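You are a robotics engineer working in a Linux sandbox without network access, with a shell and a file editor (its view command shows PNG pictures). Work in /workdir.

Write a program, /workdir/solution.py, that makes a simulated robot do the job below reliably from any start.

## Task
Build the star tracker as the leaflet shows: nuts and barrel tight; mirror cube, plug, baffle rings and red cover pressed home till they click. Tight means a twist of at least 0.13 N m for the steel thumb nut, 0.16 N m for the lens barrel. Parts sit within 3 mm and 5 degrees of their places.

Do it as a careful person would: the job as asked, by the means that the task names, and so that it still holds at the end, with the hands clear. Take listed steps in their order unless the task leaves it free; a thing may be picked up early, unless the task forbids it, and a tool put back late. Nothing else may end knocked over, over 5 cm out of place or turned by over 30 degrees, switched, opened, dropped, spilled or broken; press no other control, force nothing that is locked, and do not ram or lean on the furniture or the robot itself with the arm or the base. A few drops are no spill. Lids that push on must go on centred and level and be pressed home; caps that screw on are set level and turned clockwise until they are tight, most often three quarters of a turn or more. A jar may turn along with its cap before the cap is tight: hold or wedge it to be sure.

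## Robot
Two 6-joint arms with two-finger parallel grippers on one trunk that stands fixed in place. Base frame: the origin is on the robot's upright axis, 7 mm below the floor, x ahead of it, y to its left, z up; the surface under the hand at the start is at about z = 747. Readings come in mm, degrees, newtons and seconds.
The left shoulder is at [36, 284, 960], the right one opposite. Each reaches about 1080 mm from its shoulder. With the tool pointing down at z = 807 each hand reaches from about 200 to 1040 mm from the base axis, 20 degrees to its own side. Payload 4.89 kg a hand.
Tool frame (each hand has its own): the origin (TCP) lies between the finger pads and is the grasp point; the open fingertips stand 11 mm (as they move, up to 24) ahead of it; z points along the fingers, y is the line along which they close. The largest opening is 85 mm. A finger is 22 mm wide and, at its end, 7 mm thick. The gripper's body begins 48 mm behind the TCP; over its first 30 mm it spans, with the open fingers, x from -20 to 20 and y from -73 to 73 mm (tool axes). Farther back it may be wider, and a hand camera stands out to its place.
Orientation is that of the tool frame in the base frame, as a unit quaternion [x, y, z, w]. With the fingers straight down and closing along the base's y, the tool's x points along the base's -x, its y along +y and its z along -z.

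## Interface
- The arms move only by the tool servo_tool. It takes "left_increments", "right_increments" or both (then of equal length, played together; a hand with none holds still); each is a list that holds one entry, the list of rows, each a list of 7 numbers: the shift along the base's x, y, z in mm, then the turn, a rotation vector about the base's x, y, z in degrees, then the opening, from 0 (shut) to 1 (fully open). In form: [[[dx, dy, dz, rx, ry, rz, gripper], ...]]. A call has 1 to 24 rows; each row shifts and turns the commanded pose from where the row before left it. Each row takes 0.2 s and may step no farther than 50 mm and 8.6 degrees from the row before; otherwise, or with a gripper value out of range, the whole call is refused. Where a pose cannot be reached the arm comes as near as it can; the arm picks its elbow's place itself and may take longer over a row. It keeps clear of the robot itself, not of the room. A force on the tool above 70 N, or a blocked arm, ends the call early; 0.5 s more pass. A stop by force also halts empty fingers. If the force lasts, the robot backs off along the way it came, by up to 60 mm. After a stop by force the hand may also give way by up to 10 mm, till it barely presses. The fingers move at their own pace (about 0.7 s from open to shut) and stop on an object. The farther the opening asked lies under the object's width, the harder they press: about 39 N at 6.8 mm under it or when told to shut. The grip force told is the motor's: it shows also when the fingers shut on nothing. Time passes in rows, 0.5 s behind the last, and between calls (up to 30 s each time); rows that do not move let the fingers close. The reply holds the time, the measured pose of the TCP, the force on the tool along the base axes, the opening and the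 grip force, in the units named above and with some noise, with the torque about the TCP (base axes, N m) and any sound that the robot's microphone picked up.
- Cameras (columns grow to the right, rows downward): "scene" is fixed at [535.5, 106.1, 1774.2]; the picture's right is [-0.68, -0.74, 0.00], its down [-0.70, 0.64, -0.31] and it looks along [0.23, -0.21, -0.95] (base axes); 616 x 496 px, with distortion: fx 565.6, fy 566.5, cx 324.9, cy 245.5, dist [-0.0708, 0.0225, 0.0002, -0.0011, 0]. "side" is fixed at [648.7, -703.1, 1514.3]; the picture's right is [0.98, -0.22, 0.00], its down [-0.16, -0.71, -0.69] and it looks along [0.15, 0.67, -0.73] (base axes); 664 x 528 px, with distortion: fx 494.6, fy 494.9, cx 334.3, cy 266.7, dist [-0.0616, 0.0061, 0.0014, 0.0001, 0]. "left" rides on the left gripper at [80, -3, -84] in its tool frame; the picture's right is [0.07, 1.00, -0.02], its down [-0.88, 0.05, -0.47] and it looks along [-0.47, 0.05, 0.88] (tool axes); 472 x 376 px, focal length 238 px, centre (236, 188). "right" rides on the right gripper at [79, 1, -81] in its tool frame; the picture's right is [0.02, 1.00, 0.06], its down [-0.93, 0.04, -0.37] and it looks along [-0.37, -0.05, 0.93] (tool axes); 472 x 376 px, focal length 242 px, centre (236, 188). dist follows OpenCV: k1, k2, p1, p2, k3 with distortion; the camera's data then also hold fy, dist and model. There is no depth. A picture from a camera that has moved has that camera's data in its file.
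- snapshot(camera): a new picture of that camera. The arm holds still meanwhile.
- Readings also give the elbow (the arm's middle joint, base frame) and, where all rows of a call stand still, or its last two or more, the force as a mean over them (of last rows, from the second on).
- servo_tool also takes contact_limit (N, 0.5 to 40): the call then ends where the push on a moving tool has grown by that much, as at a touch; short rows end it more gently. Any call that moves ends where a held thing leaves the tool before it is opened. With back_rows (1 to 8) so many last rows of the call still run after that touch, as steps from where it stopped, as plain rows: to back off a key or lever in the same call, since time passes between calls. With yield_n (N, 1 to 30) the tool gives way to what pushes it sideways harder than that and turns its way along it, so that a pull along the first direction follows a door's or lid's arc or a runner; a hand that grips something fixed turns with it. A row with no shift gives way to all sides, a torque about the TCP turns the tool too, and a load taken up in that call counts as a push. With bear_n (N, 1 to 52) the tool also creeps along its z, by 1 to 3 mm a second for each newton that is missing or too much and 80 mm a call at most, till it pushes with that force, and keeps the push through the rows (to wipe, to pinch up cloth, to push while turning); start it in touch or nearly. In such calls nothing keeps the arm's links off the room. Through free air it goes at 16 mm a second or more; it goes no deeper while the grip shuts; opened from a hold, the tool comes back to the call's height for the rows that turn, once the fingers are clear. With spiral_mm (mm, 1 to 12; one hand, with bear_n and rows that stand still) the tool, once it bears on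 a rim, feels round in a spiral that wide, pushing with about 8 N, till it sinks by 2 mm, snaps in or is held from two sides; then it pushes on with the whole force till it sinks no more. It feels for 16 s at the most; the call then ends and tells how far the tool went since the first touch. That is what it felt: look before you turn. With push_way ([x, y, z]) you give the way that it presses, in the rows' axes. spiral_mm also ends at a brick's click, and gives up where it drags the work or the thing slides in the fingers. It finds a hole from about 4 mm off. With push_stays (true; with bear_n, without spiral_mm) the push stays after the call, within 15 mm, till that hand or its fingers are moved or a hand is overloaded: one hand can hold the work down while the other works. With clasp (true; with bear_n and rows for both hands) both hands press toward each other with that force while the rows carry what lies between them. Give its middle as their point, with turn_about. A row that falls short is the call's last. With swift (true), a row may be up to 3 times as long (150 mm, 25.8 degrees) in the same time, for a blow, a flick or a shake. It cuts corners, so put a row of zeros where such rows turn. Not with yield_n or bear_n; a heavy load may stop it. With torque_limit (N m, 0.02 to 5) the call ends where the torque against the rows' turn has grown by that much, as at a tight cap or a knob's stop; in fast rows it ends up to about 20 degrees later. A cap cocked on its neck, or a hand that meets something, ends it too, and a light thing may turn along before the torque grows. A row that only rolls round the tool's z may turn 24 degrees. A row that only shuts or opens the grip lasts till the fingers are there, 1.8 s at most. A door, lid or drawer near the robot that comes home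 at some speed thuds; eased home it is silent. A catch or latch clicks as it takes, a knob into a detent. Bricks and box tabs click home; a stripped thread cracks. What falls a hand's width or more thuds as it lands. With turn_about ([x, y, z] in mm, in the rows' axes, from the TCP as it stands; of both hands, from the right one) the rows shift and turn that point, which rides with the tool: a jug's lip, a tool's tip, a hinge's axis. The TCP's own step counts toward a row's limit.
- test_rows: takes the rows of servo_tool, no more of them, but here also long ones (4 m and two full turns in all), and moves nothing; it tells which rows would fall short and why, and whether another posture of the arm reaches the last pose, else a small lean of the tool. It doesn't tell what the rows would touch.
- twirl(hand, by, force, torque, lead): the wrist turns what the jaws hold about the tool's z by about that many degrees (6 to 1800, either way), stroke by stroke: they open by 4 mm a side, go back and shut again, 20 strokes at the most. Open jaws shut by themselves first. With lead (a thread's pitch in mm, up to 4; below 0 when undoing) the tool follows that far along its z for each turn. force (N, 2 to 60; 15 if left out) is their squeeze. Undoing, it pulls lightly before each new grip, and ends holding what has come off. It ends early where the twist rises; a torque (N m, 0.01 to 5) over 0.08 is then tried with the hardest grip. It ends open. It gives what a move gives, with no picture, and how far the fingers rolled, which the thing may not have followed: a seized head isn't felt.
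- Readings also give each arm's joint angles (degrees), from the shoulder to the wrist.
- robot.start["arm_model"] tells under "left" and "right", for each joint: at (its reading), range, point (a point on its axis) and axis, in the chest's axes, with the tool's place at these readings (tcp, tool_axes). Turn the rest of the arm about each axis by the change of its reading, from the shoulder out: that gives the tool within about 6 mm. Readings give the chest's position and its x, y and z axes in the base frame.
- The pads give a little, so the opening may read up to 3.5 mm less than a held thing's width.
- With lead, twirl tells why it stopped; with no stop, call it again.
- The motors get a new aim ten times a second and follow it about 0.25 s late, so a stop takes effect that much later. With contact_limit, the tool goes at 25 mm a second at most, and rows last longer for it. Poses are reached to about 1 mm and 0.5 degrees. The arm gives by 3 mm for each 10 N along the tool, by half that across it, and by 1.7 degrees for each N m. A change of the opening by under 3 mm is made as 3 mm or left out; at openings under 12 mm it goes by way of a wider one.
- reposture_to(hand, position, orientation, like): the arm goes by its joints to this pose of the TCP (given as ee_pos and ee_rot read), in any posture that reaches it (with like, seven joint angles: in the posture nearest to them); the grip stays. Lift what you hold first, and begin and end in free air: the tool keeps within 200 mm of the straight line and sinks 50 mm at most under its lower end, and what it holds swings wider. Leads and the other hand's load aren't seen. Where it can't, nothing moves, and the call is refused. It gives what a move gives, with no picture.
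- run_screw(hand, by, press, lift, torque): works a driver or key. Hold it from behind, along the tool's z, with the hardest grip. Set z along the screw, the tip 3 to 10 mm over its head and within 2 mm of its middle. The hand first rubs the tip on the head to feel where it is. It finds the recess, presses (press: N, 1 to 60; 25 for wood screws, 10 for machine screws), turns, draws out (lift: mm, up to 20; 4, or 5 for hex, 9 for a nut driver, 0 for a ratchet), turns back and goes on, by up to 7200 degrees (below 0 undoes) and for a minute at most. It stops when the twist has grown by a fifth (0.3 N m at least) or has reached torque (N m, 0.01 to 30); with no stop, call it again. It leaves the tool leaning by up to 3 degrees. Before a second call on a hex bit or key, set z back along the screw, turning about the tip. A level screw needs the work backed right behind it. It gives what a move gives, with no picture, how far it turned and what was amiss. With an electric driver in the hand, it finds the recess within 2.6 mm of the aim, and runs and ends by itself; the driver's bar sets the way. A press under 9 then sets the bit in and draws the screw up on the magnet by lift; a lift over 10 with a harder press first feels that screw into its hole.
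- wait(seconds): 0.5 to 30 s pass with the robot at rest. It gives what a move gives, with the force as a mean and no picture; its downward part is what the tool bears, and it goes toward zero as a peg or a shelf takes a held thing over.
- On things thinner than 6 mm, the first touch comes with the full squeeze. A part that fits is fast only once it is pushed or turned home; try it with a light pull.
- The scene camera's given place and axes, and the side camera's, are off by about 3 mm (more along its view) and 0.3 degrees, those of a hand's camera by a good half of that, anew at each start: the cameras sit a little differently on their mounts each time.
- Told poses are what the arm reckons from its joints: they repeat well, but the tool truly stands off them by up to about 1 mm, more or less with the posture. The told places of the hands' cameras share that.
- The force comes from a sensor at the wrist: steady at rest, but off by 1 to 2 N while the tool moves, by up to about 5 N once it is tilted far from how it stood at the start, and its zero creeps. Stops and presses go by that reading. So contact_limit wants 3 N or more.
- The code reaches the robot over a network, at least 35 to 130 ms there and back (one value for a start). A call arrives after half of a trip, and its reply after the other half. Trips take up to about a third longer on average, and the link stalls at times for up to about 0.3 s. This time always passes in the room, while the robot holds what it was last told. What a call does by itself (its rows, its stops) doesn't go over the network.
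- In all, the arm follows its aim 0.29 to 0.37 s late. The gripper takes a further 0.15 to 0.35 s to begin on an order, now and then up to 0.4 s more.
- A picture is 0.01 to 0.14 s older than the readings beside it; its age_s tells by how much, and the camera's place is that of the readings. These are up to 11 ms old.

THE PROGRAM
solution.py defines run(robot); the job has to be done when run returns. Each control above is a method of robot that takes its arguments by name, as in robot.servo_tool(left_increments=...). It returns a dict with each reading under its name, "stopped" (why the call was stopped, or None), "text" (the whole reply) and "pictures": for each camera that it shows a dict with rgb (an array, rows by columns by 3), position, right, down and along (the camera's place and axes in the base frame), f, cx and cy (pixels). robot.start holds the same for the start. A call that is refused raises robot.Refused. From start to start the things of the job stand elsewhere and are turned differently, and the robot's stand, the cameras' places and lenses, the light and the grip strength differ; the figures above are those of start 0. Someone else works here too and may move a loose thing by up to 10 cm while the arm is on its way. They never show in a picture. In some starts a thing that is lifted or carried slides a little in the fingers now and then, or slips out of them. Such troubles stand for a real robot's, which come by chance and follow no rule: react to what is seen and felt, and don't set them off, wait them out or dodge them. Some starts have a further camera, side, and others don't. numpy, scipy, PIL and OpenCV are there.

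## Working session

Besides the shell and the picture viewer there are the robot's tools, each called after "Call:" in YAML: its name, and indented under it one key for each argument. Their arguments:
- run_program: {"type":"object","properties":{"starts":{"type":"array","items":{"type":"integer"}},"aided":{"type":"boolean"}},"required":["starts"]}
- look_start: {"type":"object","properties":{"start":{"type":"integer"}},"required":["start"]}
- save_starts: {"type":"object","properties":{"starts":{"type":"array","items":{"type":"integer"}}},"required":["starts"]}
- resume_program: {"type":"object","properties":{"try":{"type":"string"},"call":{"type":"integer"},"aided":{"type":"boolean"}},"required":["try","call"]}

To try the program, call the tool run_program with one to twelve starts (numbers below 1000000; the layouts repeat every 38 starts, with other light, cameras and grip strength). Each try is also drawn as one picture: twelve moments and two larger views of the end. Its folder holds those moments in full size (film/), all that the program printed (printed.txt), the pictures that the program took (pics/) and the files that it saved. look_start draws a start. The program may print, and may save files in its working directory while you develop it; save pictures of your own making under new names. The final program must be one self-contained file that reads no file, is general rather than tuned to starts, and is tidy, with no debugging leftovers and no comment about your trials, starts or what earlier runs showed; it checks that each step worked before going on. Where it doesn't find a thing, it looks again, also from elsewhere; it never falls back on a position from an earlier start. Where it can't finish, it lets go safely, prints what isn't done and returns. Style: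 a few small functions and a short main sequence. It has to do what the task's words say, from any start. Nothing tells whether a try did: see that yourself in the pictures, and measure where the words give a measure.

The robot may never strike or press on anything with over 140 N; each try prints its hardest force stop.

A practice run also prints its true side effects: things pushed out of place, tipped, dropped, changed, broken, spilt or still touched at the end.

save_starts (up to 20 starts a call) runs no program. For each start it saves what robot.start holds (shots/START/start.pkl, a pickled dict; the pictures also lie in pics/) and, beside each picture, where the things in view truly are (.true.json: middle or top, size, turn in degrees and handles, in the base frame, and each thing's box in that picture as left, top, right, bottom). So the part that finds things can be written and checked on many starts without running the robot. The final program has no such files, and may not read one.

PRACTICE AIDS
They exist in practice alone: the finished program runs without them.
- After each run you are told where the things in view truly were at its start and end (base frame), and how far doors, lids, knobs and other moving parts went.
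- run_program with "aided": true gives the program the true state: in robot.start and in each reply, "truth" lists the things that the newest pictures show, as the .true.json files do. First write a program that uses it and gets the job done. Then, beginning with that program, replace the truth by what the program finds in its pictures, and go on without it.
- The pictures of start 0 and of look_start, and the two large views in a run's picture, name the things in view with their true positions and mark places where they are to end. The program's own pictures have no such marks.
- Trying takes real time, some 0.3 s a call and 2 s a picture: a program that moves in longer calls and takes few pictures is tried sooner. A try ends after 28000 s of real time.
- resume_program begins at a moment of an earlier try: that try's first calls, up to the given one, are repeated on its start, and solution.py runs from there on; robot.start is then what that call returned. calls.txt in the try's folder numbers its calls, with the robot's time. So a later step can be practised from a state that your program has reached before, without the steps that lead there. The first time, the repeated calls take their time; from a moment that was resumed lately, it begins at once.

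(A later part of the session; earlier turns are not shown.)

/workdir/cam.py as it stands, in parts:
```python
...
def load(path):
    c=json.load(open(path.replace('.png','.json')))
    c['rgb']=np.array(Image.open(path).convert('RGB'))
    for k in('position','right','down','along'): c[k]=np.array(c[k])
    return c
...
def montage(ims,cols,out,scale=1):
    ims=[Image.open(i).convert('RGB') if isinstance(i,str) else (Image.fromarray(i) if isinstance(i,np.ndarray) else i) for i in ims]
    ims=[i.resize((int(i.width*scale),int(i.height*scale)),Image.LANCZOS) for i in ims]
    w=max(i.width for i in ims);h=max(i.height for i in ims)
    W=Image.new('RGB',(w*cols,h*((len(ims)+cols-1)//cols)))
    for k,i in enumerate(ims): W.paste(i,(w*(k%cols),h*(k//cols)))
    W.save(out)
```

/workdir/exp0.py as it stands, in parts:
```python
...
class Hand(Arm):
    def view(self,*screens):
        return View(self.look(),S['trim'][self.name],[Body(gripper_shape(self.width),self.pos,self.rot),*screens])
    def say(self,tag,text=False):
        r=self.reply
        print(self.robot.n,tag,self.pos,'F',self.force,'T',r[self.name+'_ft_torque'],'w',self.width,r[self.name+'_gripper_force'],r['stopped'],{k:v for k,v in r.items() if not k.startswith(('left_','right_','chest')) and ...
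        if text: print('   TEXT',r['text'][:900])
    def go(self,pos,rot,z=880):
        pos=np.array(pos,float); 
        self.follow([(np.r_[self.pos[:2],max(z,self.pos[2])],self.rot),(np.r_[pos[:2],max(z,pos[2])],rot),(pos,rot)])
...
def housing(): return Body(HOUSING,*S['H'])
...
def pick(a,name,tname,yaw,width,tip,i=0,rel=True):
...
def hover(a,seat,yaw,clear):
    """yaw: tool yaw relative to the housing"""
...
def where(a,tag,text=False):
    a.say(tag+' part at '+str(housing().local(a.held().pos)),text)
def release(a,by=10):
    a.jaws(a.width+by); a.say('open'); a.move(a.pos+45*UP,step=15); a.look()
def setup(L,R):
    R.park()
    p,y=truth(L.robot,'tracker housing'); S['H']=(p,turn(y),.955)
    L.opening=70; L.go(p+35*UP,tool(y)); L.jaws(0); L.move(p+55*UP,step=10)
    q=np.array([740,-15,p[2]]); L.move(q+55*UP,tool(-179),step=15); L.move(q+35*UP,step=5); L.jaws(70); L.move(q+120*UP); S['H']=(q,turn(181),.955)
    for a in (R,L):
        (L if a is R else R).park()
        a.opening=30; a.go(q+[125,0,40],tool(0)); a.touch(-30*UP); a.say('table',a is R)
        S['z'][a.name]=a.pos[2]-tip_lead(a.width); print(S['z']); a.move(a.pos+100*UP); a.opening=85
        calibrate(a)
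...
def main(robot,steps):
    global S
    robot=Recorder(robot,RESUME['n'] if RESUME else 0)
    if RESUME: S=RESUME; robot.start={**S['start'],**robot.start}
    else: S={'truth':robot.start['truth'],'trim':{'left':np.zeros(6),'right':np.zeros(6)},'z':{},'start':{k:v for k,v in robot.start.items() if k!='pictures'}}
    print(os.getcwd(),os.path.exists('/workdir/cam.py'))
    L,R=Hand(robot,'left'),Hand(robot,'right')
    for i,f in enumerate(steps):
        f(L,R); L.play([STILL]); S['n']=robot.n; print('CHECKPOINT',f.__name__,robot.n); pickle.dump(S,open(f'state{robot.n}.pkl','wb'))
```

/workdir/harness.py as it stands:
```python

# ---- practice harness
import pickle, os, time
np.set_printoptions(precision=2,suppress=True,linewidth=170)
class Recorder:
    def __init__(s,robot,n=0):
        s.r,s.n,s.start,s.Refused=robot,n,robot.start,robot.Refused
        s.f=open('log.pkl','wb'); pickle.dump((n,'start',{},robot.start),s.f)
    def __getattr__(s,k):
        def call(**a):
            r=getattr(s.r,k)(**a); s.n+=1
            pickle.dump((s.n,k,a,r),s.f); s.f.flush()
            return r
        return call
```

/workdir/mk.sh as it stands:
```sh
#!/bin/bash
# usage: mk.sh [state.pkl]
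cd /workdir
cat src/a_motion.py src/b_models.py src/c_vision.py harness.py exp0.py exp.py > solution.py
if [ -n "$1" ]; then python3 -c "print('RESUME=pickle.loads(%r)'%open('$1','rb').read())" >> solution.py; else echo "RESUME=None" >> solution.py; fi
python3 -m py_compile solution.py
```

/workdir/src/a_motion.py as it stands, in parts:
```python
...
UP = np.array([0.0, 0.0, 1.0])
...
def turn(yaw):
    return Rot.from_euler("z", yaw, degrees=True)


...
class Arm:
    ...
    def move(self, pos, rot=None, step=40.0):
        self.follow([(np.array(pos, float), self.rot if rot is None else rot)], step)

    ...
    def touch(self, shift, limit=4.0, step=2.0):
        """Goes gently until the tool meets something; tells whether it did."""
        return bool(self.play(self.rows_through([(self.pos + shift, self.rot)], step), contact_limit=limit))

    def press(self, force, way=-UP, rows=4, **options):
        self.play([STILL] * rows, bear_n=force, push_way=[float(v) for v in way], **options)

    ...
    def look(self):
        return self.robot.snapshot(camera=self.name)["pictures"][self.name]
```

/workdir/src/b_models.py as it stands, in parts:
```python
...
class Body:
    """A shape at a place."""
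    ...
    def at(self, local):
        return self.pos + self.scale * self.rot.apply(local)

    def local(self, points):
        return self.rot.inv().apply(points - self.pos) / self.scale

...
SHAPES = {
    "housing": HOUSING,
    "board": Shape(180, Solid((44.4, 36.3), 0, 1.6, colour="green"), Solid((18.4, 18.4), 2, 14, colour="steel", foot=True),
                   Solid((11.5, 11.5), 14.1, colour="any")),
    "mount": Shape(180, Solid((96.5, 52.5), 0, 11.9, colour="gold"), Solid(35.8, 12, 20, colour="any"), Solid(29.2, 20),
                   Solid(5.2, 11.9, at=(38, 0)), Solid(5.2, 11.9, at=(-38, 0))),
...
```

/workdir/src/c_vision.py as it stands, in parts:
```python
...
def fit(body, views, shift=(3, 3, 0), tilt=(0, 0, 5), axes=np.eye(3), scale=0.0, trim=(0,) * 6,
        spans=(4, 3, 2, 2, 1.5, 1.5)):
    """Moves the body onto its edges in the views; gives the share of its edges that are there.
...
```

Call:
run_program:
  starts: [1]
  aided: true

```text
start 1: the program ran to its end; ended at 272 s after 112 calls; force stops 0; side effects: none; picture: runs/007_start1/film.png
truly, at the start (base frame, mm): tracker housing middle [711.0, 7.0, 780.0], turned -58.0 degrees; detector board middle [879.0, 141.0, 760.0], turned 67.0 degrees; lens mount middle [922.0, 232.0, 763.0], turned -132.0 degrees; purple lens cell middle [835.0, 267.0, 761.0], turned -152.0 degrees; green lens cell middle [885.0, 291.0, 761.0], turned 102.0 degrees; blue lens cell middle [823.0, 221.0, 761.0], turned -93.0 degrees; red lens cell middle [792.0, 163.0, 761.0], turned 136.0 degrees; steel thumb nut middle [741.0, 181.0, 762.0], turned -172.0 degrees; steel thumb nut middle [741.0, 218.0, 762.0], turned 130.0 degrees; lens barrel middle [701.0, -219.0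, 783.0], turned 23.0 degrees; smallest baffle ring middle [655.0, -263.0, 764.0], turned 2.0 degrees; small baffle ring middle [752.0, -402.0, 764.0], turned -124.0 degrees; large baffle ring middle [747.0, -320.0, 764.0], turned -156.0 degrees; largest baffle ring middle [776.0, -240.0, 764.0], turned -131.0 degrees; baffle cover middle [599.0, -358.0, 761.0], turned 3.0 degrees; mirror cube middle [764.0, 280.0, 762.0], turned -176.0 degrees
truly, at the end (base frame, mm): tracker housing middle [739.0, -15.0, 780.0], turned -179.0 degrees; detector board middle [739.0, -15.0, 789.0], turned 1.0 degrees; lens mount middle [739.0, -15.0, 797.0], turned -178.0 degrees; purple lens cell middle [835.0, 267.0, 761.0], turned -152.0 degrees; green lens cell middle [885.0, 291.0, 761.0], turned 102.0 degrees; blue lens cell middle [823.0, 221.0, 761.0], turned -93.0 degrees; red lens cell middle [792.0, 163.0, 761.0], turned 136.0 degrees; steel thumb nut middle [775.0, -14.0, 810.0], turned 108.0 degrees; steel thumb nut middle [741.0, 218.0, 762.0], turned 130.0 degrees; lens barrel middle [701.0, -219.0, 783.0], turned 23.0 degrees; smallest baffle ring middle [655.0, -263.0, 764.0], turned 2.0 degrees; small baffle ring middle [752.0, -402.0, 764.0], turned -124.0 degrees; large baffle ring middle [747.0, -320.0, 764.0], turned -156.0 degrees; largest baffle ring middle [776.0, -240.0, 764.0], turned -131.0 degrees; baffle cover middle [599.0, -358.0, 761.0], turned 3.0 degrees; mirror cube middle [764.0, 280.0, 762.0], turned -176.0 degrees
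ft hand)': "the force on the tool changed by as much as was asked; the commanded pose now lies on the row's line, as far along as the tool got"}
103 press part at [-37.8   -0.05  58.27] [774.9 -14.7 838.4] F [0.1 0.8 4.3] T [-0.02, 0.1, 0.01] w 17.1 40.8 None {'clock': 164.2, "left joints allow a turn about the tool's z of": [190.0, -150.0]}
105 twirl part at [-37.93  -0.24  57.75] [775.3 -15.  837.9] F [ 0.3  0.4 -0.7] T [-0.03, 0.03, 0.02] w 25.7 0.1 None {'clock': 215.5, 'fingers rolled': 720.0, 'strokes': 6}
   TEXT clock: 215.5
left_ee_pos: [775.3, -15.0, 837.9]
left_ee_rot: [-0.011, 1.0, 0.008, -0.001]
left_ft_force: [0.3, 0.4, -0.7]
left_mean force: [0.32, 0.4, -0.53]
left_ft_torque: [-0.03, 0.03, 0.02]
left_grip_width: 25.7
left_gripper_force: 0.1
left_joint angles: [22.3, 56.4, 0.0, 50.6, 106.5, 90.8, 23.6]
left_elbow: [384.9, 279.0, 1195.1]
right_ee_pos: [449.5, -550.7, 1000.7]
right_ee_rot: [0.0, 1.0, 0.003, 0.0]
right_ft_force: [0.0, 0.4, 0.1]
right_mean force: [-0.04, 0.34, 0.17]
right_ft_torque: [-0.05, -0.01, -0.02]
right_grip_width: 85.2
right_gripper_force: 0.0
right_joint angles: [-37.8, -10.8, 0.0, 120.9, 109.9, 89.7, -37.7]
right_elbow: [1.1, -365.7, 1378.1]
chest position: [0.1, -0.1, 959.9]
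chest axes: [[1.0, 0.0, 0.0], [0.0, 1.0, 0.0], [0.0, 0.0, 1.0]]
fingers rolled: 720.0
strokes: 6
107 twirl part at [-37.87  -0.48  57.85] [775.1 -14.7 838. ] F [-0.2  0.6  0.3] T [-0.06, -0.04, 0.0] w 25.7 0.0 None {'clock': 268.2, 'fingers rolled': 720.0, 'strokes': 6}
   TEXT clock: 268.2
left_ee_pos: [775.1, -14.7, 838.0]
left_ee_rot: [-0.012, 1.0, 0.007, 0.001]
left_ft_force: [-0.2, 0.6, 0.3]
left_mean force: [-0.15, 0.58, 0.3]
left_ft_torque: [-0.06, -0.04, 0.0]
left_grip_width: 25.7
left_gripper_force: 0.0
left_joint angles: [22.3, 56.2, 0.0, 51.0, 107.0, 90.8, 23.7]
left_elbow: [383.9, 278.9, 1196.9]
right_ee_pos: [449.5, -550.7, 1000.7]
right_ee_rot: [0.0, 1.0, 0.003, 0.0]
right_ft_force: [0.5, 0.5, 0.4]
right_mean force: [0.19, 0.47, 0.27]
right_ft_torque: [-0.07, 0.07, -0.01]
right_grip_width: 85.2
right_gripper_force: 0.0
right_joint angles: [-37.8, -10.8, 0.0, 120.9, 109.9, 89.7, -37.7]
right_elbow: [1.1, -365.7, 1378.1]
chest position: [0.1, -0.1, 959.9]
chest axes: [[1.0, 0.0, 0.0], [0.0, 1.0, 0.0], [0.0, 0.0, 1.0]]
fingers rolled: 720.0
strokes: 6
109 open [775.1 -14.7 838. ] F [-0.2  0.7  0.4] T [-0.07, -0.03, 0.0] w 29.4 0.1 None {'clock': 269.5, "left joints allow a turn about the tool's z of": [190.0, -150.0]}
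CHECKPOINT nut 112
```

```bash
cd /workdir; cat runs/007_start1/printed.txt | head -c 9000
```

```text
/workdir/runs/007_start1 True
12 table [866.  -14.8 772.7] F [-0.2  0.3  1.5] T [-0.05, -0.01, 0.01] w 30.4 0.0 stopped in row 11 (right hand): the force on the tool changed by as much as was asked; the commanded pose now lies on the row's line, as far along as the tool got {'clock': 32.8, "right joints allow a turn about the tool's z of": [150.0, -190.0], 'stopped in row 11 (right hand)': "the force on the tool changed by as much as was asked; the commanded pose now lies on the row's line, as far along as the tool got"}
   TEXT clock: 32.8
left_ee_pos: [450.3, 550.6, 999.3]
left_ee_rot: [0.0, 1.0, -0.002, -0.002]
left_ft_force: [0.8, -0.1, 0.1]
left_ft_torque: [0.02, 0.08, 0.0]
left_grip_width: 70.1
left_gripper_force: 0.1
left_joint angles: [-37.5, -10.5, 0.0, 120.8, 110.0, 90.0, -37.5]
left_elbow: [3.1, 367.0, 1378.0]
right_ee_pos: [866.0, -14.8, 772.7]
right_ee_rot: [-0.001, 1.0, 0.0, 0.0]
right_ft_force: [-0.2, 0.3, 1.5]
right_ft_torque: [-0.05, -0.01, 0.01]
right_grip_width: 30.4
right_gripper_force: 0.0
right_joint angles: [18.1, 73.0, 0.0, 27.3, 100.3, 90.0, 18.0]
right_elbow: [444.0, -287.1, 1085.0]
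right joints allow a turn about the tool's z of: [150.0, -190.0]
chest position: [0.1, -0.1, 959.9]
chest axes: [[1.0, 0.0, 0.0], [0.0, 1.0, 0.0], [0.0, 0.0, 1.0]]
stopped in row 11 (right hand): the force on the tool changed by as much as was asked; the commanded pose now lies on the row's line, as far alon
{'right': np.float64(749.4670588235294)}
calib right [740.05 -14.49 749.47] -178.61749834729667 0.9525529434064517 0.9036621577037282 [-0.3   0.45  1.45] [-0.07  0.01  0.01]
24 table [864.5 -15.  772.2] F [0.3 0.9 1.2] T [-0.11, 0.07, 0.02] w 30.1 0.0 stopped in row 12 (left hand): the force on the tool changed by as much as was asked; the commanded pose now lies on the row's line, as far along as the tool got {'clock': 61.8, "left joints allow a turn about the tool's z of": [190.0, -150.0], 'stopped in row 12 (left hand)': "the force on the tool changed by as much as was asked; the commanded pose now lies on the row's line, as far along as the tool got"}
{'right': np.float64(749.4670588235294), 'left': np.float64(748.9476470588236)}
calib left [739.83 -14.85 748.95] -178.87246993419762 0.9468251491745666 0.8720549738219895 [ 1.28  0.18 -0.83] [0.13 0.21 0.09]
CHECKPOINT setup 34
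board free z [878.55 140.54   4.14] 67.11508820128752 0.819371727748691
board fit [878.55 140.48 753.25] 67.0939032417647 0.8350785340314136 truth [879. 141. 753.] 67.0
43 down [877.9 141.1 782. ] F [0.5 0.4 0.8] T [-0.04, 0.07, 0.02] w 29.1 0.0 None {'clock': 91.1, "left joints allow a turn about the tool's z of": [250.0, -90.0]}
44 grip [877.9 141.1 782. ] F [0.5 0.5 1. ] T [-0.05, 0.07, 0.02] w 17.1 41.1 None {'clock': 92.6, "left joints allow a turn about the tool's z of": [250.0, -90.0]}
  load [ 0.48 -0.87 28.75] [0.06 0.32 0.32]
45 lift [877.9 141.1 822.5] F [0.5 1.2 0.1] T [-0.16, 0.06, -0.01] w 17.1 40.9 None {'clock': 93.8, "left joints allow a turn about the tool's z of": [250.0, -90.0]}
  inhand [ 0.08  0.22 29.96] [ 0.47 -0.94  0.1 ] 0.9425287356321839
  inhand [ 0.8   0.18 28.87] [ 0.12 -0.22 -0.02] 0.9310344827586207
  inhand [ 0.91 -0.16 29.03] [-0.24  1.03 -0.28] 0.8837209302325582
  inhand [ 0.9  -0.19 28.93] [ 0.1   0.45 -0.1 ] 0.9186046511627907
  housing [739.69 -15.16 748.95] -178.90717699315852 0.8670756646216768
52 hover part at [-0.11  0.27 44.49] [740.7 -15.2 820. ] F [0.  0.4 0. ] T [-0.07, 0.0, 0.0] w 17.1 41.1 None {'clock': 100.6, "left joints allow a turn about the tool's z of": [200.0, -150.0]}
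53 touch part at [-0.58  0.25 40.69] [741.2 -15.  816.4] F [0.7 0.8 1.1] T [-0.12, 0.08, 0.0] w 17.1 40.5 stopped in row 5 (left hand): the force on the tool changed by as much as was asked; the commanded pose now lies on the row's line, as far along as the tool got {'clock': 102.2, "left joints allow a turn about the tool's z of": [200.0, -150.0], 'stopped in row 5 (left hand)': "the force on the tool changed by as much as was asked; the commanded pose now lies on the row's line, as far along as the tool got"}
54 press part at [-0.72  0.29 40.47] [741.1 -15.1 816.2] F [0.3 0.9 7.6] T [0.02, -0.07, 0.01] w 17.1 39.9 None {'clock': 103.6, "left joints allow a turn about the tool's z of": [200.0, -150.0]}
   TEXT clock: 103.6
left_ee_pos: [741.1, -15.1, 816.2]
left_ee_rot: [-0.01, 1.0, -0.002, 0.003]
left_ft_force: [0.3, 0.9, 7.6]
left_mean force: [-0.05, 0.91, 6.36]
left_ft_torque: [0.02, -0.07, 0.01]
left_grip_width: 17.1
left_gripper_force: 39.9
left_joint angles: [23.0, 52.6, 0.0, 61.5, 114.6, 90.0, 24.1]
left_elbow: [367.8, 281.9, 1218.0]
right_ee_pos: [449.2, -550.6, 1000.7]
right_ee_rot: [0.0, 1.0, 0.003, 0.0]
right_ft_force: [0.4, 0.3, -0.3]
right_mean force: [0.41, 0.39, 0.12]
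right_ft_torque: [-0.03, 0.05, -0.01]
right_grip_width: 85.2
right_gripper_force: 0.0
right_joint angles: [-37.8, -10.8, 0.0, 120.9, 109.9, 89.7, -37.7]
right_elbow: [1.0, -365.9, 1378.0]
left joints allow a turn about the tool's z of: [200.0, -150.0]
chest position: [-0.1, -0.1, 959.9]
chest axes: [[1.0, 0.0, 0.0002], [0.0, 1.0, 0.0], [-0.0002, 0.0, 1.0]]
56 open [741.1 -15.1 816.2] F [0.6 0.8 0.7] T [-0.09, 0.08, 0.01] w 26.7 0.0 None {'clock': 105.3, "left joints allow a turn about the tool's z of": [200.0, -150.0]}
CHECKPOINT board 59
mount free z [921.97 231.96   3.99] -132.0185535324651 0.8625850340136054
mount fit [921.97 231.85 753.25] -132.0365436111284 0.8625850340136054 truth [922. 232. 753.] -132.0
66 down [922.3 232.1 776. ] F [0.5 0.7 0.3] T [-0.09, 0.07, 0.02] w 60.8 0.0 None {'clock': 119.2, "left joints allow a turn about the tool's z of": [220.0, -120.0]}
67 grip [922.3 232.  776.2] F [0.4 0.9 0.2] T [-0.06, 0.01, 0.03] w 49.6 40.2 None {'clock': 121.1, "left joints allow a turn about the tool's z of": [220.0, -120.0]}
  load [ 0.4   0.22 22.95] [  0.26   0.31 179.94]
68 lift [922.4 232.  815.7] F [ 0.3  0.4 -1.3] T [-0.04, 0.03, 0.0] w 49.6 40.9 None {'clock': 122.3, "left joints allow a turn about the tool's z of": [220.0, -120.0]}
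  inhand [-0.27  0.15 23.84] [ -0.47   1.07 179.78] 0.803076923076923
  inhand [ 0.06  0.1  23.37] [  0.02   0.68 179.81] 0.7975460122699386
  inhand [-0.62  0.07 24.13] [ -0.1    0.93 179.94] 0.7300613496932515
  inhand [-0.25  0.2  23.56] [  -0.58   -0.85 -179.91] 0.7353846153846154
  housing [739.68 -15.01 748.95] -178.77916031928953 0.9637681159420289
74 hover part at [-0.23 -0.05 70.54] [739.7 -15.2 839.3] F [ 0.9  0.7 -0.5] T [-0.08, 0.12, 0.01] w 49.6 40.5 None {'clock': 128.2, "left joints allow a turn about the tool's z of": [200.0, -150.0]}
76 touch part at [-1.02 -0.04 41.92] [740.4 -15.2 812.2] F [0.1 0.9 1.3] T [-0.14, 0.0, 0.02] w 49.6 40.6 stopped in row 17 (left hand): the force on the tool changed by as much as was asked; the commanded pose now lies on the row's line, as far along as the tool got {'clock': 132.1, "left joints allow a turn about the tool's z of": [200.0, -150.0], 'stopped in row 17 (left hand)': "the force on the tool changed by as much as was asked; the commanded pose now lies on the row's line, as far along as the tool got"}
77 press part at [-0.8  -0.1  41.71] [740.1 -15.1 812. ] F [-1.5  1.8  6. ] T [-0.16, -0.1, 0.01] w 49.6 40.6 None {'clock': 133.6, "left joints allow a turn about the tool's z of": [200.0, -150.0]}
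79 open [739.9 -15.  812. ] F [0.6 1.  0.2] T [-0.12, 0.08, 0.01] w 60.1 0.1 None {'clock': 135.1, "left joints allow a turn about the tool's z of": [200.0, -150.0]}
CHECKPOINT mount 82
nut free z [740.75 180.58   4.24] -171.999367332343 0.8879310344827587
nut fit [740.75 180.56 753.25] -171.9994344547824 0.8879310344827587 truth [741. 181. 753.] -172.0
91 down [741.2 180.7 787.6] F [0.3 0.5 0.3] T [-0.06, 0.02, 0.02] w 28.8 0.0 None {'clock': 151.2, "left joints allow a turn about the tool's z of": [260.0, -80.0]}
92 grip [741.2 180.7 787.5] F [0.2 0.5 0.2] T [-0.06, 0.03, 0.01] w 17.1 40.6 None {'clock': 152.6, "left joints allow a turn about the tool's z of": [260.0, -80.0]}
  load [ 0.03  0.53 34.25] [   0.16   -0.39 -108.23]
93 lift [741.1 180.8 827.5] F [ 0.7  0.2 -0.2] T [-0.02, 0.1, 0.01] w 17.1 40.7 None {'clock': 153.9, "left joints allow a turn about the tool's z of": [260.0, -80.0]}
  inhand [-0.09 -0.09 34.18] [  -0.23   -1.09 -108.22] 0.875
  inhand [-0.1  -0.25 34.24] [   0.09   -0.45 -108.23] 0.84375
  inhand [-0.14  0.06 35.13] [  -0.51    0.66 -108.24] 0.75
  inhand [ 0.32  0.13 34.28] [   0.12   -0.43 -108.23] 0.7741935483870968
  housing [738.99 -15.2  748.95] -178.96076953322535 0.6770186335403726
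100 hover part at [-37.59   0.05  69.46] [774.7 -14.8 849. ] F [ 0.3  0.4 -0.3] T [-0.05, 0.06, 0.02] w 17.1 40.6 None {'clock': 160.7, "left joints allow a turn about the tool's z of": [190.0, -150.0]}
102 touch part at [-38.23  -0.26  58.27] [775.3 -14.5 838.4] F [ 0.8  1.5 -4.1] T [-0.11, 0.02, 0.0] w 17.1 41.2 stopped in row 7 (left hand): the force on the tool changed by as much as was asked; the commanded pose now lies on the r
```

```bash
cd /workdir && ls runs/007_start1/pics/*left.png | tail -14 | tr '\n' ' '; cat > crop.py <<'E'
import sys,glob
from cam import *
run=sys.argv[1]; x,y,w,h=map(int,sys.argv[2].split(',')); k=float(sys.argv[3]); cols=int(sys.argv[4])
ims=[]
for n in sys.argv[5:]:
    f=glob.glob(f'runs/{run}*/pics/{int(n):03d}_*.png')[0]; ims.append(Image.open(f).convert('RGB').crop((x,y,x+w,y+h)))
montage(ims,cols,'v/b.png',k)
E
python3 crop.py 007 110,80,240,240 1.6 4 55 58 78 101 104 106 108 111
```

```text
runs/007_start1/pics/086_left.png runs/007_start1/pics/088_left.png runs/007_start1/pics/093_left.png runs/007_start1/pics/097_left.png runs/007_start1/pics/100_left.png runs/007_start1/pics/104_left.png runs/007_start1/pics/106_left.png runs/007_start1/pics/115_left.png runs/007_start1/pics/117_left.png runs/007_start1/pics/123_left.png runs/007_start1/pics/126_left.png runs/007_start1/pics/129_left.png runs/007_start1/pics/132_left.png runs/007_start1/pics/135_left.png Traceback (most recent call last):
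  File "/workdir/crop.py", line 6, in <module>
    f=glob.glob(f'runs/{run}*/pics/{int(n):03d}_*.png')[0]; ims.append(Image.open(f).convert('RGB').crop((x,y,x+w,y+h)))
      ~~~~~~~~~~~~~~~~~~~~~~~~~~~~~~~~~~~~~~~~~~~~~~~~~^^^
IndexError: list index out of range
```

View /workdir/v/b.png

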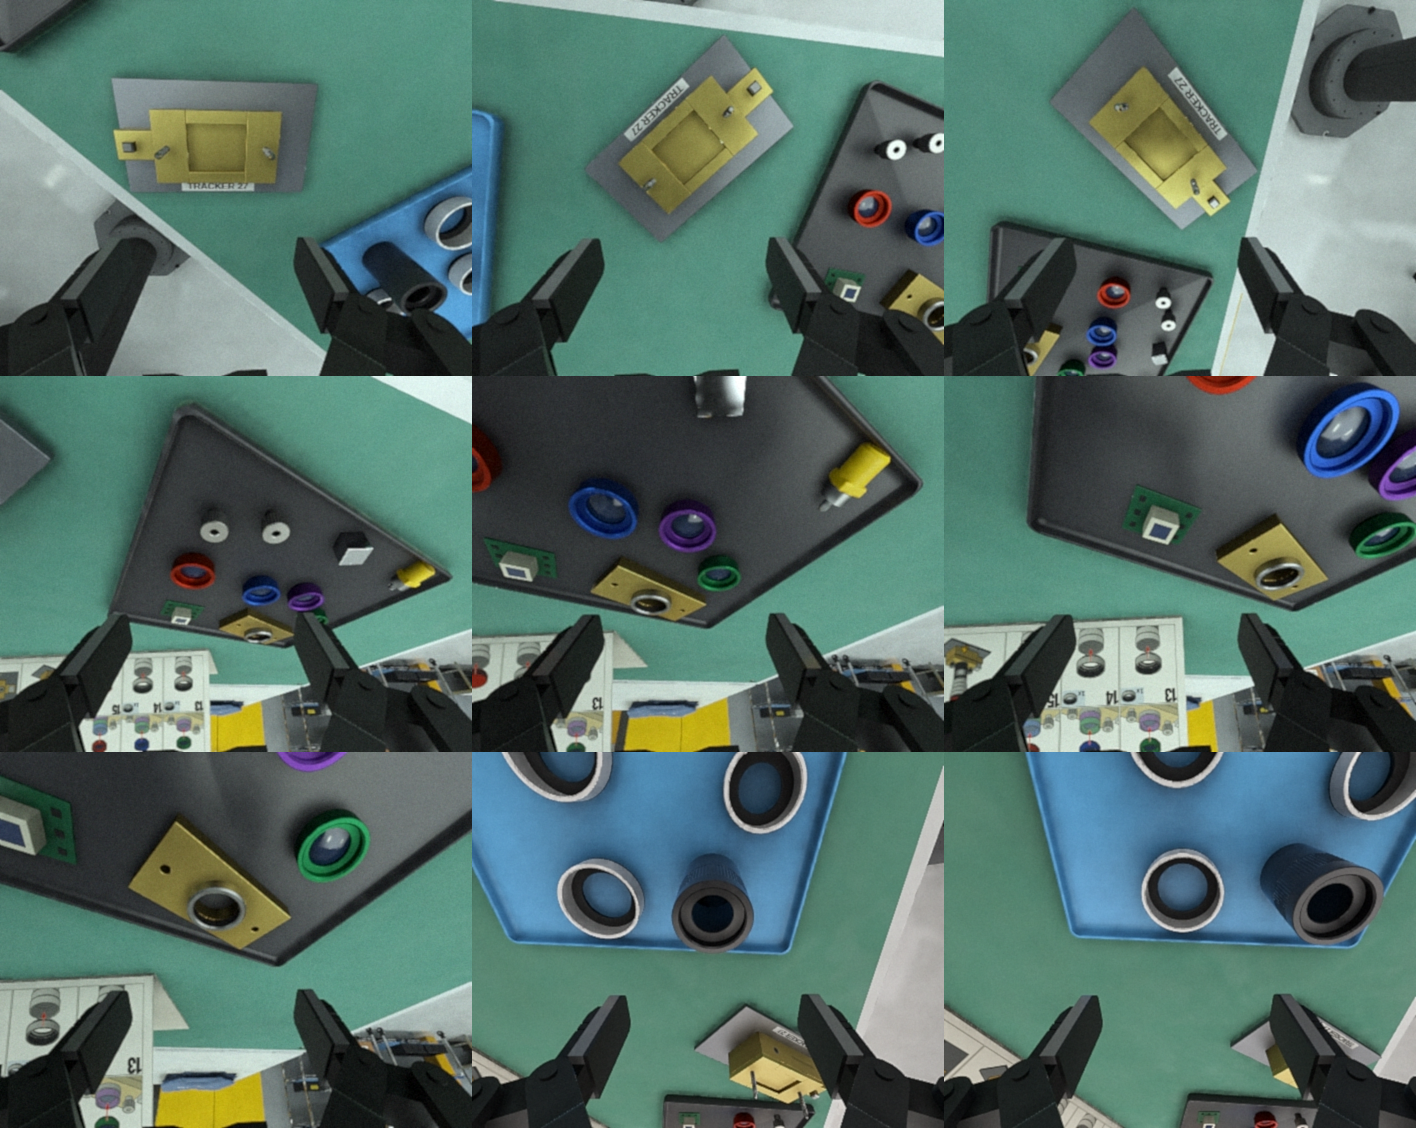

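```bash
cd /workdir && rm v/b.png; cat > logs.py <<'E'
import pickle,glob
def read(run):
    out=[];f=open(glob.glob(f'/workdir/runs/{run}*/log.pkl')[0],'rb')
    while True:
        try: out.append(pickle.load(f))
        except (EOFError,pickle.UnpicklingError): return out
def pics(run): return {n:list(r['pictures'].values())[0] for n,k,a,r in read(run) if k=='snapshot'}
E
cat > crop.py <<'E'
"""crop.py run x,y,w,h zoom cols call..."""
import sys,os
from cam import *
from logs import pics
if os.path.exists('v/b.png'): os.remove('v/b.png')
run=sys.argv[1]; x,y,w,h=map(int,sys.argv[2].split(',')); k=float(sys.argv[3]); cols=int(sys.argv[4])
P=pics(run); ims=[]
for n in sys.argv[5:]:
    n=min(P,key=lambda m:abs(m-int(n))); im=np.ascontiguousarray(np.array(P[n]['rgb'],np.uint8)[y:y+h,x:x+w]); cv2.putText(im,str(n),(2,12),0,.4,(255,255,0)); ims.append(im)
montage(ims,cols,'v/b.png',k)
E
python3 crop.py 007 110,80,240,240 1.5 4 55 58 78 101 104 106 108 111; tail -3 runs/007_start1/calls.txt
```

```text
110 270.9 s servo_tool
111 271.0 s snapshot
112 271.9 s servo_tool
```

View /workdir/v/b.png

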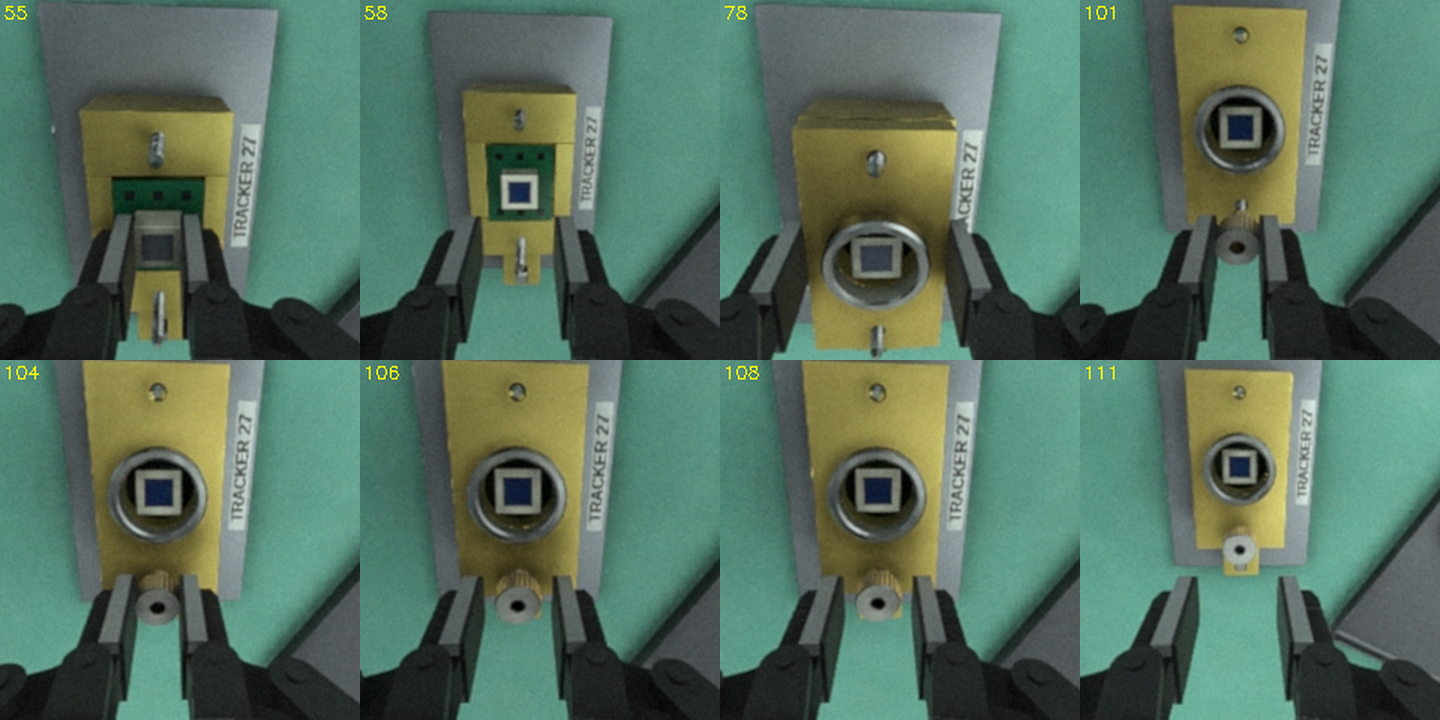

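```bash
cd /workdir && python3 - <<'E'
s=open('exp0.py').read()
a=s.index("        print(self.robot.n,tag"); b=s.index("    def go(")
s=s[:a]+"""        print(self.robot.n,tag,self.pos,'F',self.force,'T',r[self.name+'_ft_torque'],'w',self.width,r[self.name+'_gripper_force'],(r['stopped'] or '')[:200 if text else 18],{k:v for k,v in r.items() if not k.startswith(('left_','right_','chest','stopped','left joints','right joints')) and k not in('text','pictures','truth')})
"""+s[b:]
s=s.replace("    print(os.getcwd(),os.path.exists('/workdir/cam.py'))\n","    import sys; sys.stdout=open('out.txt','w',buffering=1)\n")
s=s.replace("def setup(","""def seen(a,name,seat,yaw=0):
    H=housing(); B=Body(SHAPES[name],H.at(seat),turn(yaw)*H.rot,H.scale); v=a.view()
    sup=fit(B,[v],(.2,.2,4),(0,0,0),spans=(5,4,3,2,2,1.5)); print('  seen',name,H.local(B.pos),sup)
def setup(""")
open('exp0.py','w').write(s)
E
cat > exp.py <<'E'

def more(L,R):
    L.opening=29; L.move(L.pos-48*UP,step=15)
    for k in range(5):
        L.reply=L.robot.twirl(hand='left',by=360,force=15,torque=.18,lead=.8); L.say('twirl',1); seen(L,'nut',[-38,0,54])
        if L.reply['fingers rolled']<355: print(L.reply['text'][-400:]); break
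    release(L,4)
def nut2(L,R):
    pick(L,'nut','steel thumb nut',80,17.4,10.5,1)
    hover(L,[38,0,52],0,17); L.touch(-24*UP); where(L,'touch'); L.press(8); where(L,'press'); seen(L,'nut',[38,0,58])
    for k in range(10):
        L.reply=L.robot.twirl(hand='left',by=360,force=30,torque=.18,lead=1.); L.say('twirl',1); seen(L,'nut',[38,0,55])
        if L.reply['fingers rolled']<355: print(L.reply['text'][-400:]); break
    release(L,4)
def cube(L,R):
    pick(L,'cube','mirror cube',0,18.5,4)
    hover(L,[-68,0,30],180,12); L.look(); L.touch(-20*UP); where(L,'touch')
    for f in (10,20,30,45): L.press(f); where(L,'press')
    release(L); seen(L,'cube',[-68,0,30])
def run(robot): main(robot,[more,nut2,cube])
E
./mk.sh runs/007_start1/state112.pkl
```

```text
(no output)
```

Call:
resume_program:
  try: "007_start1"
  call: 112

```text
start 1: the program crashed; ended at 677 s after 79 calls; force stops 0; side effects: none; picture: runs/008_start1/film.png
truly, at the start (base frame, mm): tracker housing middle [711.0, 7.0, 780.0], turned -58.0 degrees; detector board middle [879.0, 141.0, 760.0], turned 67.0 degrees; lens mount middle [922.0, 232.0, 763.0], turned -132.0 degrees; purple lens cell middle [835.0, 267.0, 761.0], turned -152.0 degrees; green lens cell middle [885.0, 291.0, 761.0], turned 102.0 degrees; blue lens cell middle [823.0, 221.0, 761.0], turned -93.0 degrees; red lens cell middle [792.0, 163.0, 761.0], turned 136.0 degrees; steel thumb nut middle [741.0, 181.0, 762.0], turned -172.0 degrees; steel thumb nut middle [741.0, 218.0, 762.0], turned 130.0 degrees; lens barrel middle [701.0, -219.0, 783.0], turned 23.0 degrees; smallest baffle ring middle [655.0, -263.0, 764.0], turned 2.0 degrees; small baffle ring middle [752.0, -402.0, 764.0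], turned -124.0 degrees; large baffle ring middle [747.0, -320.0, 764.0], turned -156.0 degrees; largest baffle ring middle [776.0, -240.0, 764.0], turned -131.0 degrees; baffle cover middle [599.0, -358.0, 761.0], turned 3.0 degrees; mirror cube middle [764.0, 280.0, 762.0], turned -176.0 degrees
truly, at the end (base frame, mm): tracker housing middle [737.0, -14.0, 780.0], turned -178.0 degrees; detector board middle [737.0, -14.0, 789.0], turned 2.0 degrees; lens mount middle [737.0, -14.0, 797.0], turned -178.0 degrees; purple lens cell middle [836.0, 264.0, 761.0], turned -151.0 degrees; green lens cell middle [885.0, 288.0, 761.0], turned 103.0 degrees; blue lens cell middle [824.0, 218.0, 761.0], turned -92.0 degrees; red lens cell middle [795.0, 158.0, 761.0], turned 137.0 degrees; steel thumb nut middle [773.0, -13.0, 808.0], turned -26.0 degrees; steel thumb nut middle [701.0, -15.0, 808.0], turned 108.0 degrees; lens barrel middle [701.0, -219.0, 783.0], turned 23.0 degrees; smallest baffle ring middle [655.0, -263.0, 764.0], turned 2.0 degrees; small baffle ring middle [752.0, -402.0, 764.0], turned -124.0 degrees; large baffle ring middle [747.0, -320.0, 764.0], turned -156.0 degrees; largest baffle ring middle [776.0, -240.0, 764.0], turned -131.0 degrees; baffle cover middle [599.0, -358.0, 761.0], turned 3.0 degrees; mirror cube middle [802.0, -12.0, 786.0], turned -178.0 degrees
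Traceback (most recent call last):
  File "solution.py", line 652, in run
    def run(robot): main(robot,[more,nut2,cube])
                    ~~~~^^^^^^^^^^^^^^^^^^^^^^^^
  File "solution.py", line 632, in main
    f(L,R); L.play([STILL]); S['n']=robot.n; print('CHECKPOINT',f.__name__,robot.n); pickle.dump(S,open(f'state{robot.n}.pkl','wb'))
    ~^^^^^
  File "solution.py", line 651, in cube
    release(L); seen(L,'cube',[-68,0,30])
    ~~~~~~~^^^
  File "solution.py", line 597, in release
    a.jaws(a.width+by); a.say('open'); a.move(a.pos+45*UP,step=15); a.look()
                                       ~~~~~~^^^^^^^^^^^^^^^^^^^^^
  File "solution.py", line 112, in move
    self.follow([(np.array(pos, float), self.rot if rot is None else rot)], step)
    ~~~~~~~~~~~^^^^^^^^^^^^^^^^^^^^^^^^^^^^^^^^^^^^^^^^^^^^^^^^^^^^^^^^^^^^^^^^^^
  File "solution.py", line 109, in follow
    raise Trouble(f"the {self.name} arm fell short of {np.round(poses[-1][0])}: {stopped}")
<run_path>.Trouble: the left arm fell short of [801. -12. 854.]: None
```

```bash
cd /workdir; ls runs; cat runs/008*/out.txt | head -c 9000
```

```text
003_start0
004_start0
005_start1
006_start1
007_start1
008_start1
114 twirl [775.8 -14.5 834.1] F [ 0.4  0.6 -0.5] T [-0.09, 0.04, 0.02] w 25.7 0.1  {'clock': 302.5, 'fingers rolled': 360.0, 'strokes': 4}
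  seen nut [-38.    -0.16  54.43] 0.6206896551724138
116 twirl [775.5 -14.  833.8] F [ 0.4  1.  -0.2] T [-0.13, 0.05, 0.02] w 25.7 0.0  {'clock': 322.5, 'fingers rolled': 360.0, 'strokes': 3}
  seen nut [-38.01  -0.23  53.31] 0.7241379310344828
118 twirl [775.2 -13.4 833.9] F [0.5 0.8 0.2] T [-0.09, 0.06, 0.02] w 25.7 0.1  {'clock': 359.9, 'fingers rolled': 360.0, 'strokes': 4}
  seen nut [-38.    -0.21  52.9 ] 0.4827586206896552
120 twirl [774.9 -13.4 833.5] F [ 0.2  0.6 -0.2] T [-0.08, 0.02, 0.01] w 26.0 0.1 the twist at the wrist rose to the torque asked for {'clock': 376.6, 'fingers rolled': 124.0, 'strokes': 3}
  seen nut [-37.96   0.    49.82] 0.8103448275862069
 [0.16, 0.42, 0.33]
right_ft_torque: [-0.08, 0.06, -0.02]
right_grip_width: 85.2
right_gripper_force: 0.0
right_joint angles: [-37.8, -10.8, 0.0, 120.9, 109.9, 89.7, -37.7]
right_elbow: [0.9, -365.9, 1377.9]
chest position: [0.1, -0.1, 959.9]
chest axes: [[1.0, 0.0, 0.0], [0.0, 1.0, 0.0], [0.0, 0.0, 1.0]]
fingers rolled: 124.0
strokes: 3
stopped: the twist at the wrist rose to the torque asked for
122 open [774.9 -13.4 833.5] F [ 0.4  0.5 -0.1] T [-0.07, 0.05, 0.01] w 30.1 0.1  {'clock': 377.9}
CHECKPOINT more 125
nut free z [741.15 218.12   4.24] 130.00081460159527 0.9051724137931034
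nut fit [741.15 218.09 753.25] 130.0008268296313 0.9051724137931034 truth [741. 218. 753.] 130.0
135 down [740.9 218.7 787.9] F [0.2 0.3 0.4] T [-0.04, 0.03, 0.03] w 28.8 0.0  {'clock': 396.6}
136 grip [740.9 218.7 788. ] F [0.2 0.1 0.5] T [-0.02, 0.03, 0.02] w 17.1 40.7  {'clock': 397.9}
  load [ 0.57 -0.16 34.75] [ -0.31  -0.11 -50.14]
137 lift [740.8 218.5 827.8] F [ 0.7  0.2 -1. ] T [0.0, 0.09, -0.01] w 17.1 41.1  {'clock': 399.1}
  inhand [ 0.53 -0.15 34.62] [ -0.05  -0.55 -50.14] 1.0
  inhand [ 0.56 -0.14 34.74] [ -0.24  -0.25 -50.14] 1.0
  inhand [ 0.11  0.25 36.21] [ -1.97   1.32 -50.14] 0.7741935483870968
  inhand [ 0.83 -0.1  34.77] [ -0.26  -0.27 -50.14] 0.8387096774193549
  housing [738.49 -13.92 748.95] -177.71789176450977 0.7553956834532374
145 hover part at [38.34  0.25 69.69] [701.4 -15.8 849.7] F [0.9 0.8 0.2] T [-0.08, 0.14, 0.0] w 17.1 40.8  {'clock': 411.2}
146 touch part at [37.93 -0.09 58.29] [701.5 -15.4 838.9] F [0.3 0.3 1.1] T [-0.03, 0.07, 0.01] w 17.1 41.1 stopped in row 9 ( {'clock': 413.5}
147 press part at [37.93 -0.09 58.29] [701.5 -15.4 838.9] F [-1.5  1.7  8.3] T [-0.02, 0.13, 0.01] w 17.1 40.7  {'clock': 415.0}
  seen nut [38.01 -0.02 58.62] 0.8387096774193549
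149 twirl [702.4 -15.4 837.7] F [0.2 0.8 0.2] T [-0.12, 0.01, 0.02] w 26.0 0.0  {'clock': 443.2, 'fingers rolled': 360.0, 'strokes': 3}
  seen nut [37.99 -0.02 57.48] 0.896551724137931
151 twirl [701.1 -15.2 838. ] F [ 0.4  0.5 -0.1] T [-0.06, 0.06, 0.0] w 26.0 0.1  {'clock': 472.0, 'fingers rolled': 360.0, 'strokes': 3}
  seen nut [38.    0.09 57.05] 0.8793103448275862
153 twirl [701.2 -14.7 837.5] F [ 0.   0.  -0.2] T [0.04, 0.0, 0.03] w 26.0 0.1  {'clock': 500.8, 'fingers rolled': 360.0, 'strokes': 3}
  seen nut [37.99 -0.33 57.08] 0.8448275862068966
155 twirl [701.7 -14.6 836.1] F [ 0.3  0.  -0.2] T [0.01, 0.03, 0.03] w 26.0 0.0  {'clock': 529.2, 'fingers rolled': 360.0, 'strokes': 3}
  seen nut [37.98 -0.28 56.09] 0.8793103448275862
157 twirl [701.5 -14.7 835.6] F [ 0.1  0.4 -0.2] T [-0.02, 0.02, 0.02] w 26.0 0.1  {'clock': 558.6, 'fingers rolled': 360.0, 'strokes': 3}
  seen nut [37.97 -0.33 55.34] 0.8275862068965517
159 twirl [701.7 -14.3 835.5] F [ 0.4  0.5 -0.5] T [-0.04, 0.06, 0.01] w 26.0 0.0  {'clock': 587.6, 'fingers rolled': 360.0, 'strokes': 3}
  seen nut [37.98 -0.41 55.13] 0.7241379310344828
161 twirl [701.2 -14.6 834.5] F [ 0.4  0.5 -0.5] T [-0.05, 0.04, 0.02] w 25.7 0.1  {'clock': 616.6, 'fingers rolled': 360.0, 'strokes': 3}
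  seen nut [37.97 -0.3  54.22] 0.7931034482758621
163 twirl [700.7 -15.  834.3] F [ 0.4  0.7 -0.2] T [-0.07, 0.04, 0.02] w 25.7 0.1 the twist at the wrist rose to the torque asked for {'clock': 642.1, 'fingers rolled': 130.0, 'strokes': 3}
  seen nut [38.07  0.   54.62] 0.25862068965517243
 [0.58, 0.57, 0.26]
right_ft_torque: [-0.11, 0.12, -0.01]
right_grip_width: 85.2
right_gripper_force: 0.0
right_joint angles: [-37.8, -10.8, 0.0, 120.9, 109.9, 89.7, -37.7]
right_elbow: [1.1, -366.2, 1377.9]
chest position: [0.1, -0.1, 959.9]
chest axes: [[1.0, 0.0, 0.0], [0.0, 1.0, 0.0], [0.0, 0.0, 1.0]]
fingers rolled: 130.0
strokes: 3
stopped: the twist at the wrist rose to the torque asked for
165 open [700.7 -15.  834.3] F [ 0.5  0.3 -0.4] T [-0.03, 0.04, 0.02] w 30.1 0.0  {'clock': 643.6}
CHECKPOINT nut2 168
cube free z [763.34 279.92   4.44] -176.11760876869792 0.7831325301204819
cube fit [763.4  279.95 753.25] -176.11369272636276 0.7771084337349398 truth [764. 280. 753.] -176.0
174 down [763.  279.7 784.8] F [0.8 0.5 1.4] T [0.01, 0.05, 0.02] w 30.1 0.1 stopped in row 7 ( {'clock': 657.4}
175 grip [763.8 279.7 785.7] F [-1.3  0.6  2.9] T [0.05, -0.04, 0.05] w 17.1 40.8  {'clock': 658.6}
  load [ 0.52  0.16 32.45] [  -0.37    0.35 -179.99]
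176 lift [763.6 279.6 824.2] F [ 0.   0.2 -0.7] T [0.01, -0.01, 0.01] w 17.1 40.9  {'clock': 659.9}
  inhand [-1.22  0.15 33.36] [  -3.79    0.24 -179.9 ] 0.9259259259259259
  inhand [-0.74  0.15 32.41] [  -1.02    0.34 -179.88] 0.6666666666666666
  inhand [-1.97  0.15 34.22] [  -0.87   -0.18 -179.45] 0.9259259259259259
  inhand [-0.92  0.15 32.43] [  -0.57    0.31 -179.54] 0.6923076923076923
  housing [737.16 -13.81 748.95] -178.31367138132376 0.6071428571428571
183 hover part at [-67.63   0.41  42.48] [800.2 -12.5 821.6] F [ 0.1  0.6 -0.3] T [-0.04, -0.01, 0.03] w 17.1 40.7  {'clock': 666.3}
185 touch part at [-68.16   0.21  36.46] [800.7 -12.3 815.9] F [1.  0.5 0.2] T [-0.06, 0.04, 0.03] w 17.1 40.9 stopped in row 6 ( {'clock': 668.2}
186 press part at [-68.52  -0.23  30.34] [800.9 -12.  810.1] F [-1.5  0.8  7. ] T [0.15, -0.01, 0.03] w 17.1 41.0  {'clock': 669.6, 'heard': 'snap'}
187 press part at [-68.52  -0.23  30.34] [800.9 -12.  810.1] F [-4.8  2.4 19.4] T [0.2, 0.08, 0.01] w 17.1 40.4  {'clock': 671.1}
188 press part at [-68.59  -0.17  30.24] [800.9 -12.  810. ] F [-7.7  4.3 30.3] T [0.15, 0.17, 0.02] w 17.1 40.6  {'clock': 672.5}
189 press part at [-68.93   0.09  28.98] [801.1 -12.1 808.8] F [-8.   5.2 43.9] T [0.11, 0.2, 0.04] w 17.1 41.0  {'clock': 674.0}
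190 open [801.  -12.  808.7] F [0.1 0.4 0.2] T [-0.02, -0.02, 0.02] w 27.3 0.1  {'clock': 675.9}
```

```bash
cd /workdir && python3 - <<'E'
from dims import *
from logs import read
L=read('008')
for n,k,a,r in L[-6:]: print(n,k,r.get('left_ee_pos'),[l for l in r['text'].split('\n') if not l.startswith(('left_','right_','chest'))])
print(np.array(L[-1][2]['left_increments']))
E
python3 crop.py 008 0,0,472,376 0.75 4 170 172 177 184
```

```text
186 servo_tool [800.9, -12.0, 810.1] ['clock: 669.6', "left joints allow a turn about the tool's z of: [190.0, -150.0]", 'heard: snap']
187 servo_tool [800.9, -12.0, 810.1] ['clock: 671.1', "left joints allow a turn about the tool's z of: [190.0, -150.0]"]
188 servo_tool [800.9, -12.0, 810.0] ['clock: 672.5', "left joints allow a turn about the tool's z of: [190.0, -150.0]"]
189 servo_tool [801.1, -12.1, 808.8] ['clock: 674.0', "left joints allow a turn about the tool's z of: [190.0, -150.0]"]
190 servo_tool [801.0, -12.0, 808.7] ['clock: 675.9', "left joints allow a turn about the tool's z of: [190.0, -150.0]"]
191 servo_tool [800.1, -12.3, 830.0] ['clock: 677.3', "left joints allow a turn about the tool's z of: [190.0, -150.0]"]
[[[ 0.    0.   11.25  0.   -0.   -0.    0.32]
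  [ 0.    0.   11.25  0.    0.    0.    0.32]
  [ 0.    0.   11.25  0.    0.    0.    0.32]
  [ 0.    0.   11.25  0.    0.    0.    0.32]]]
```

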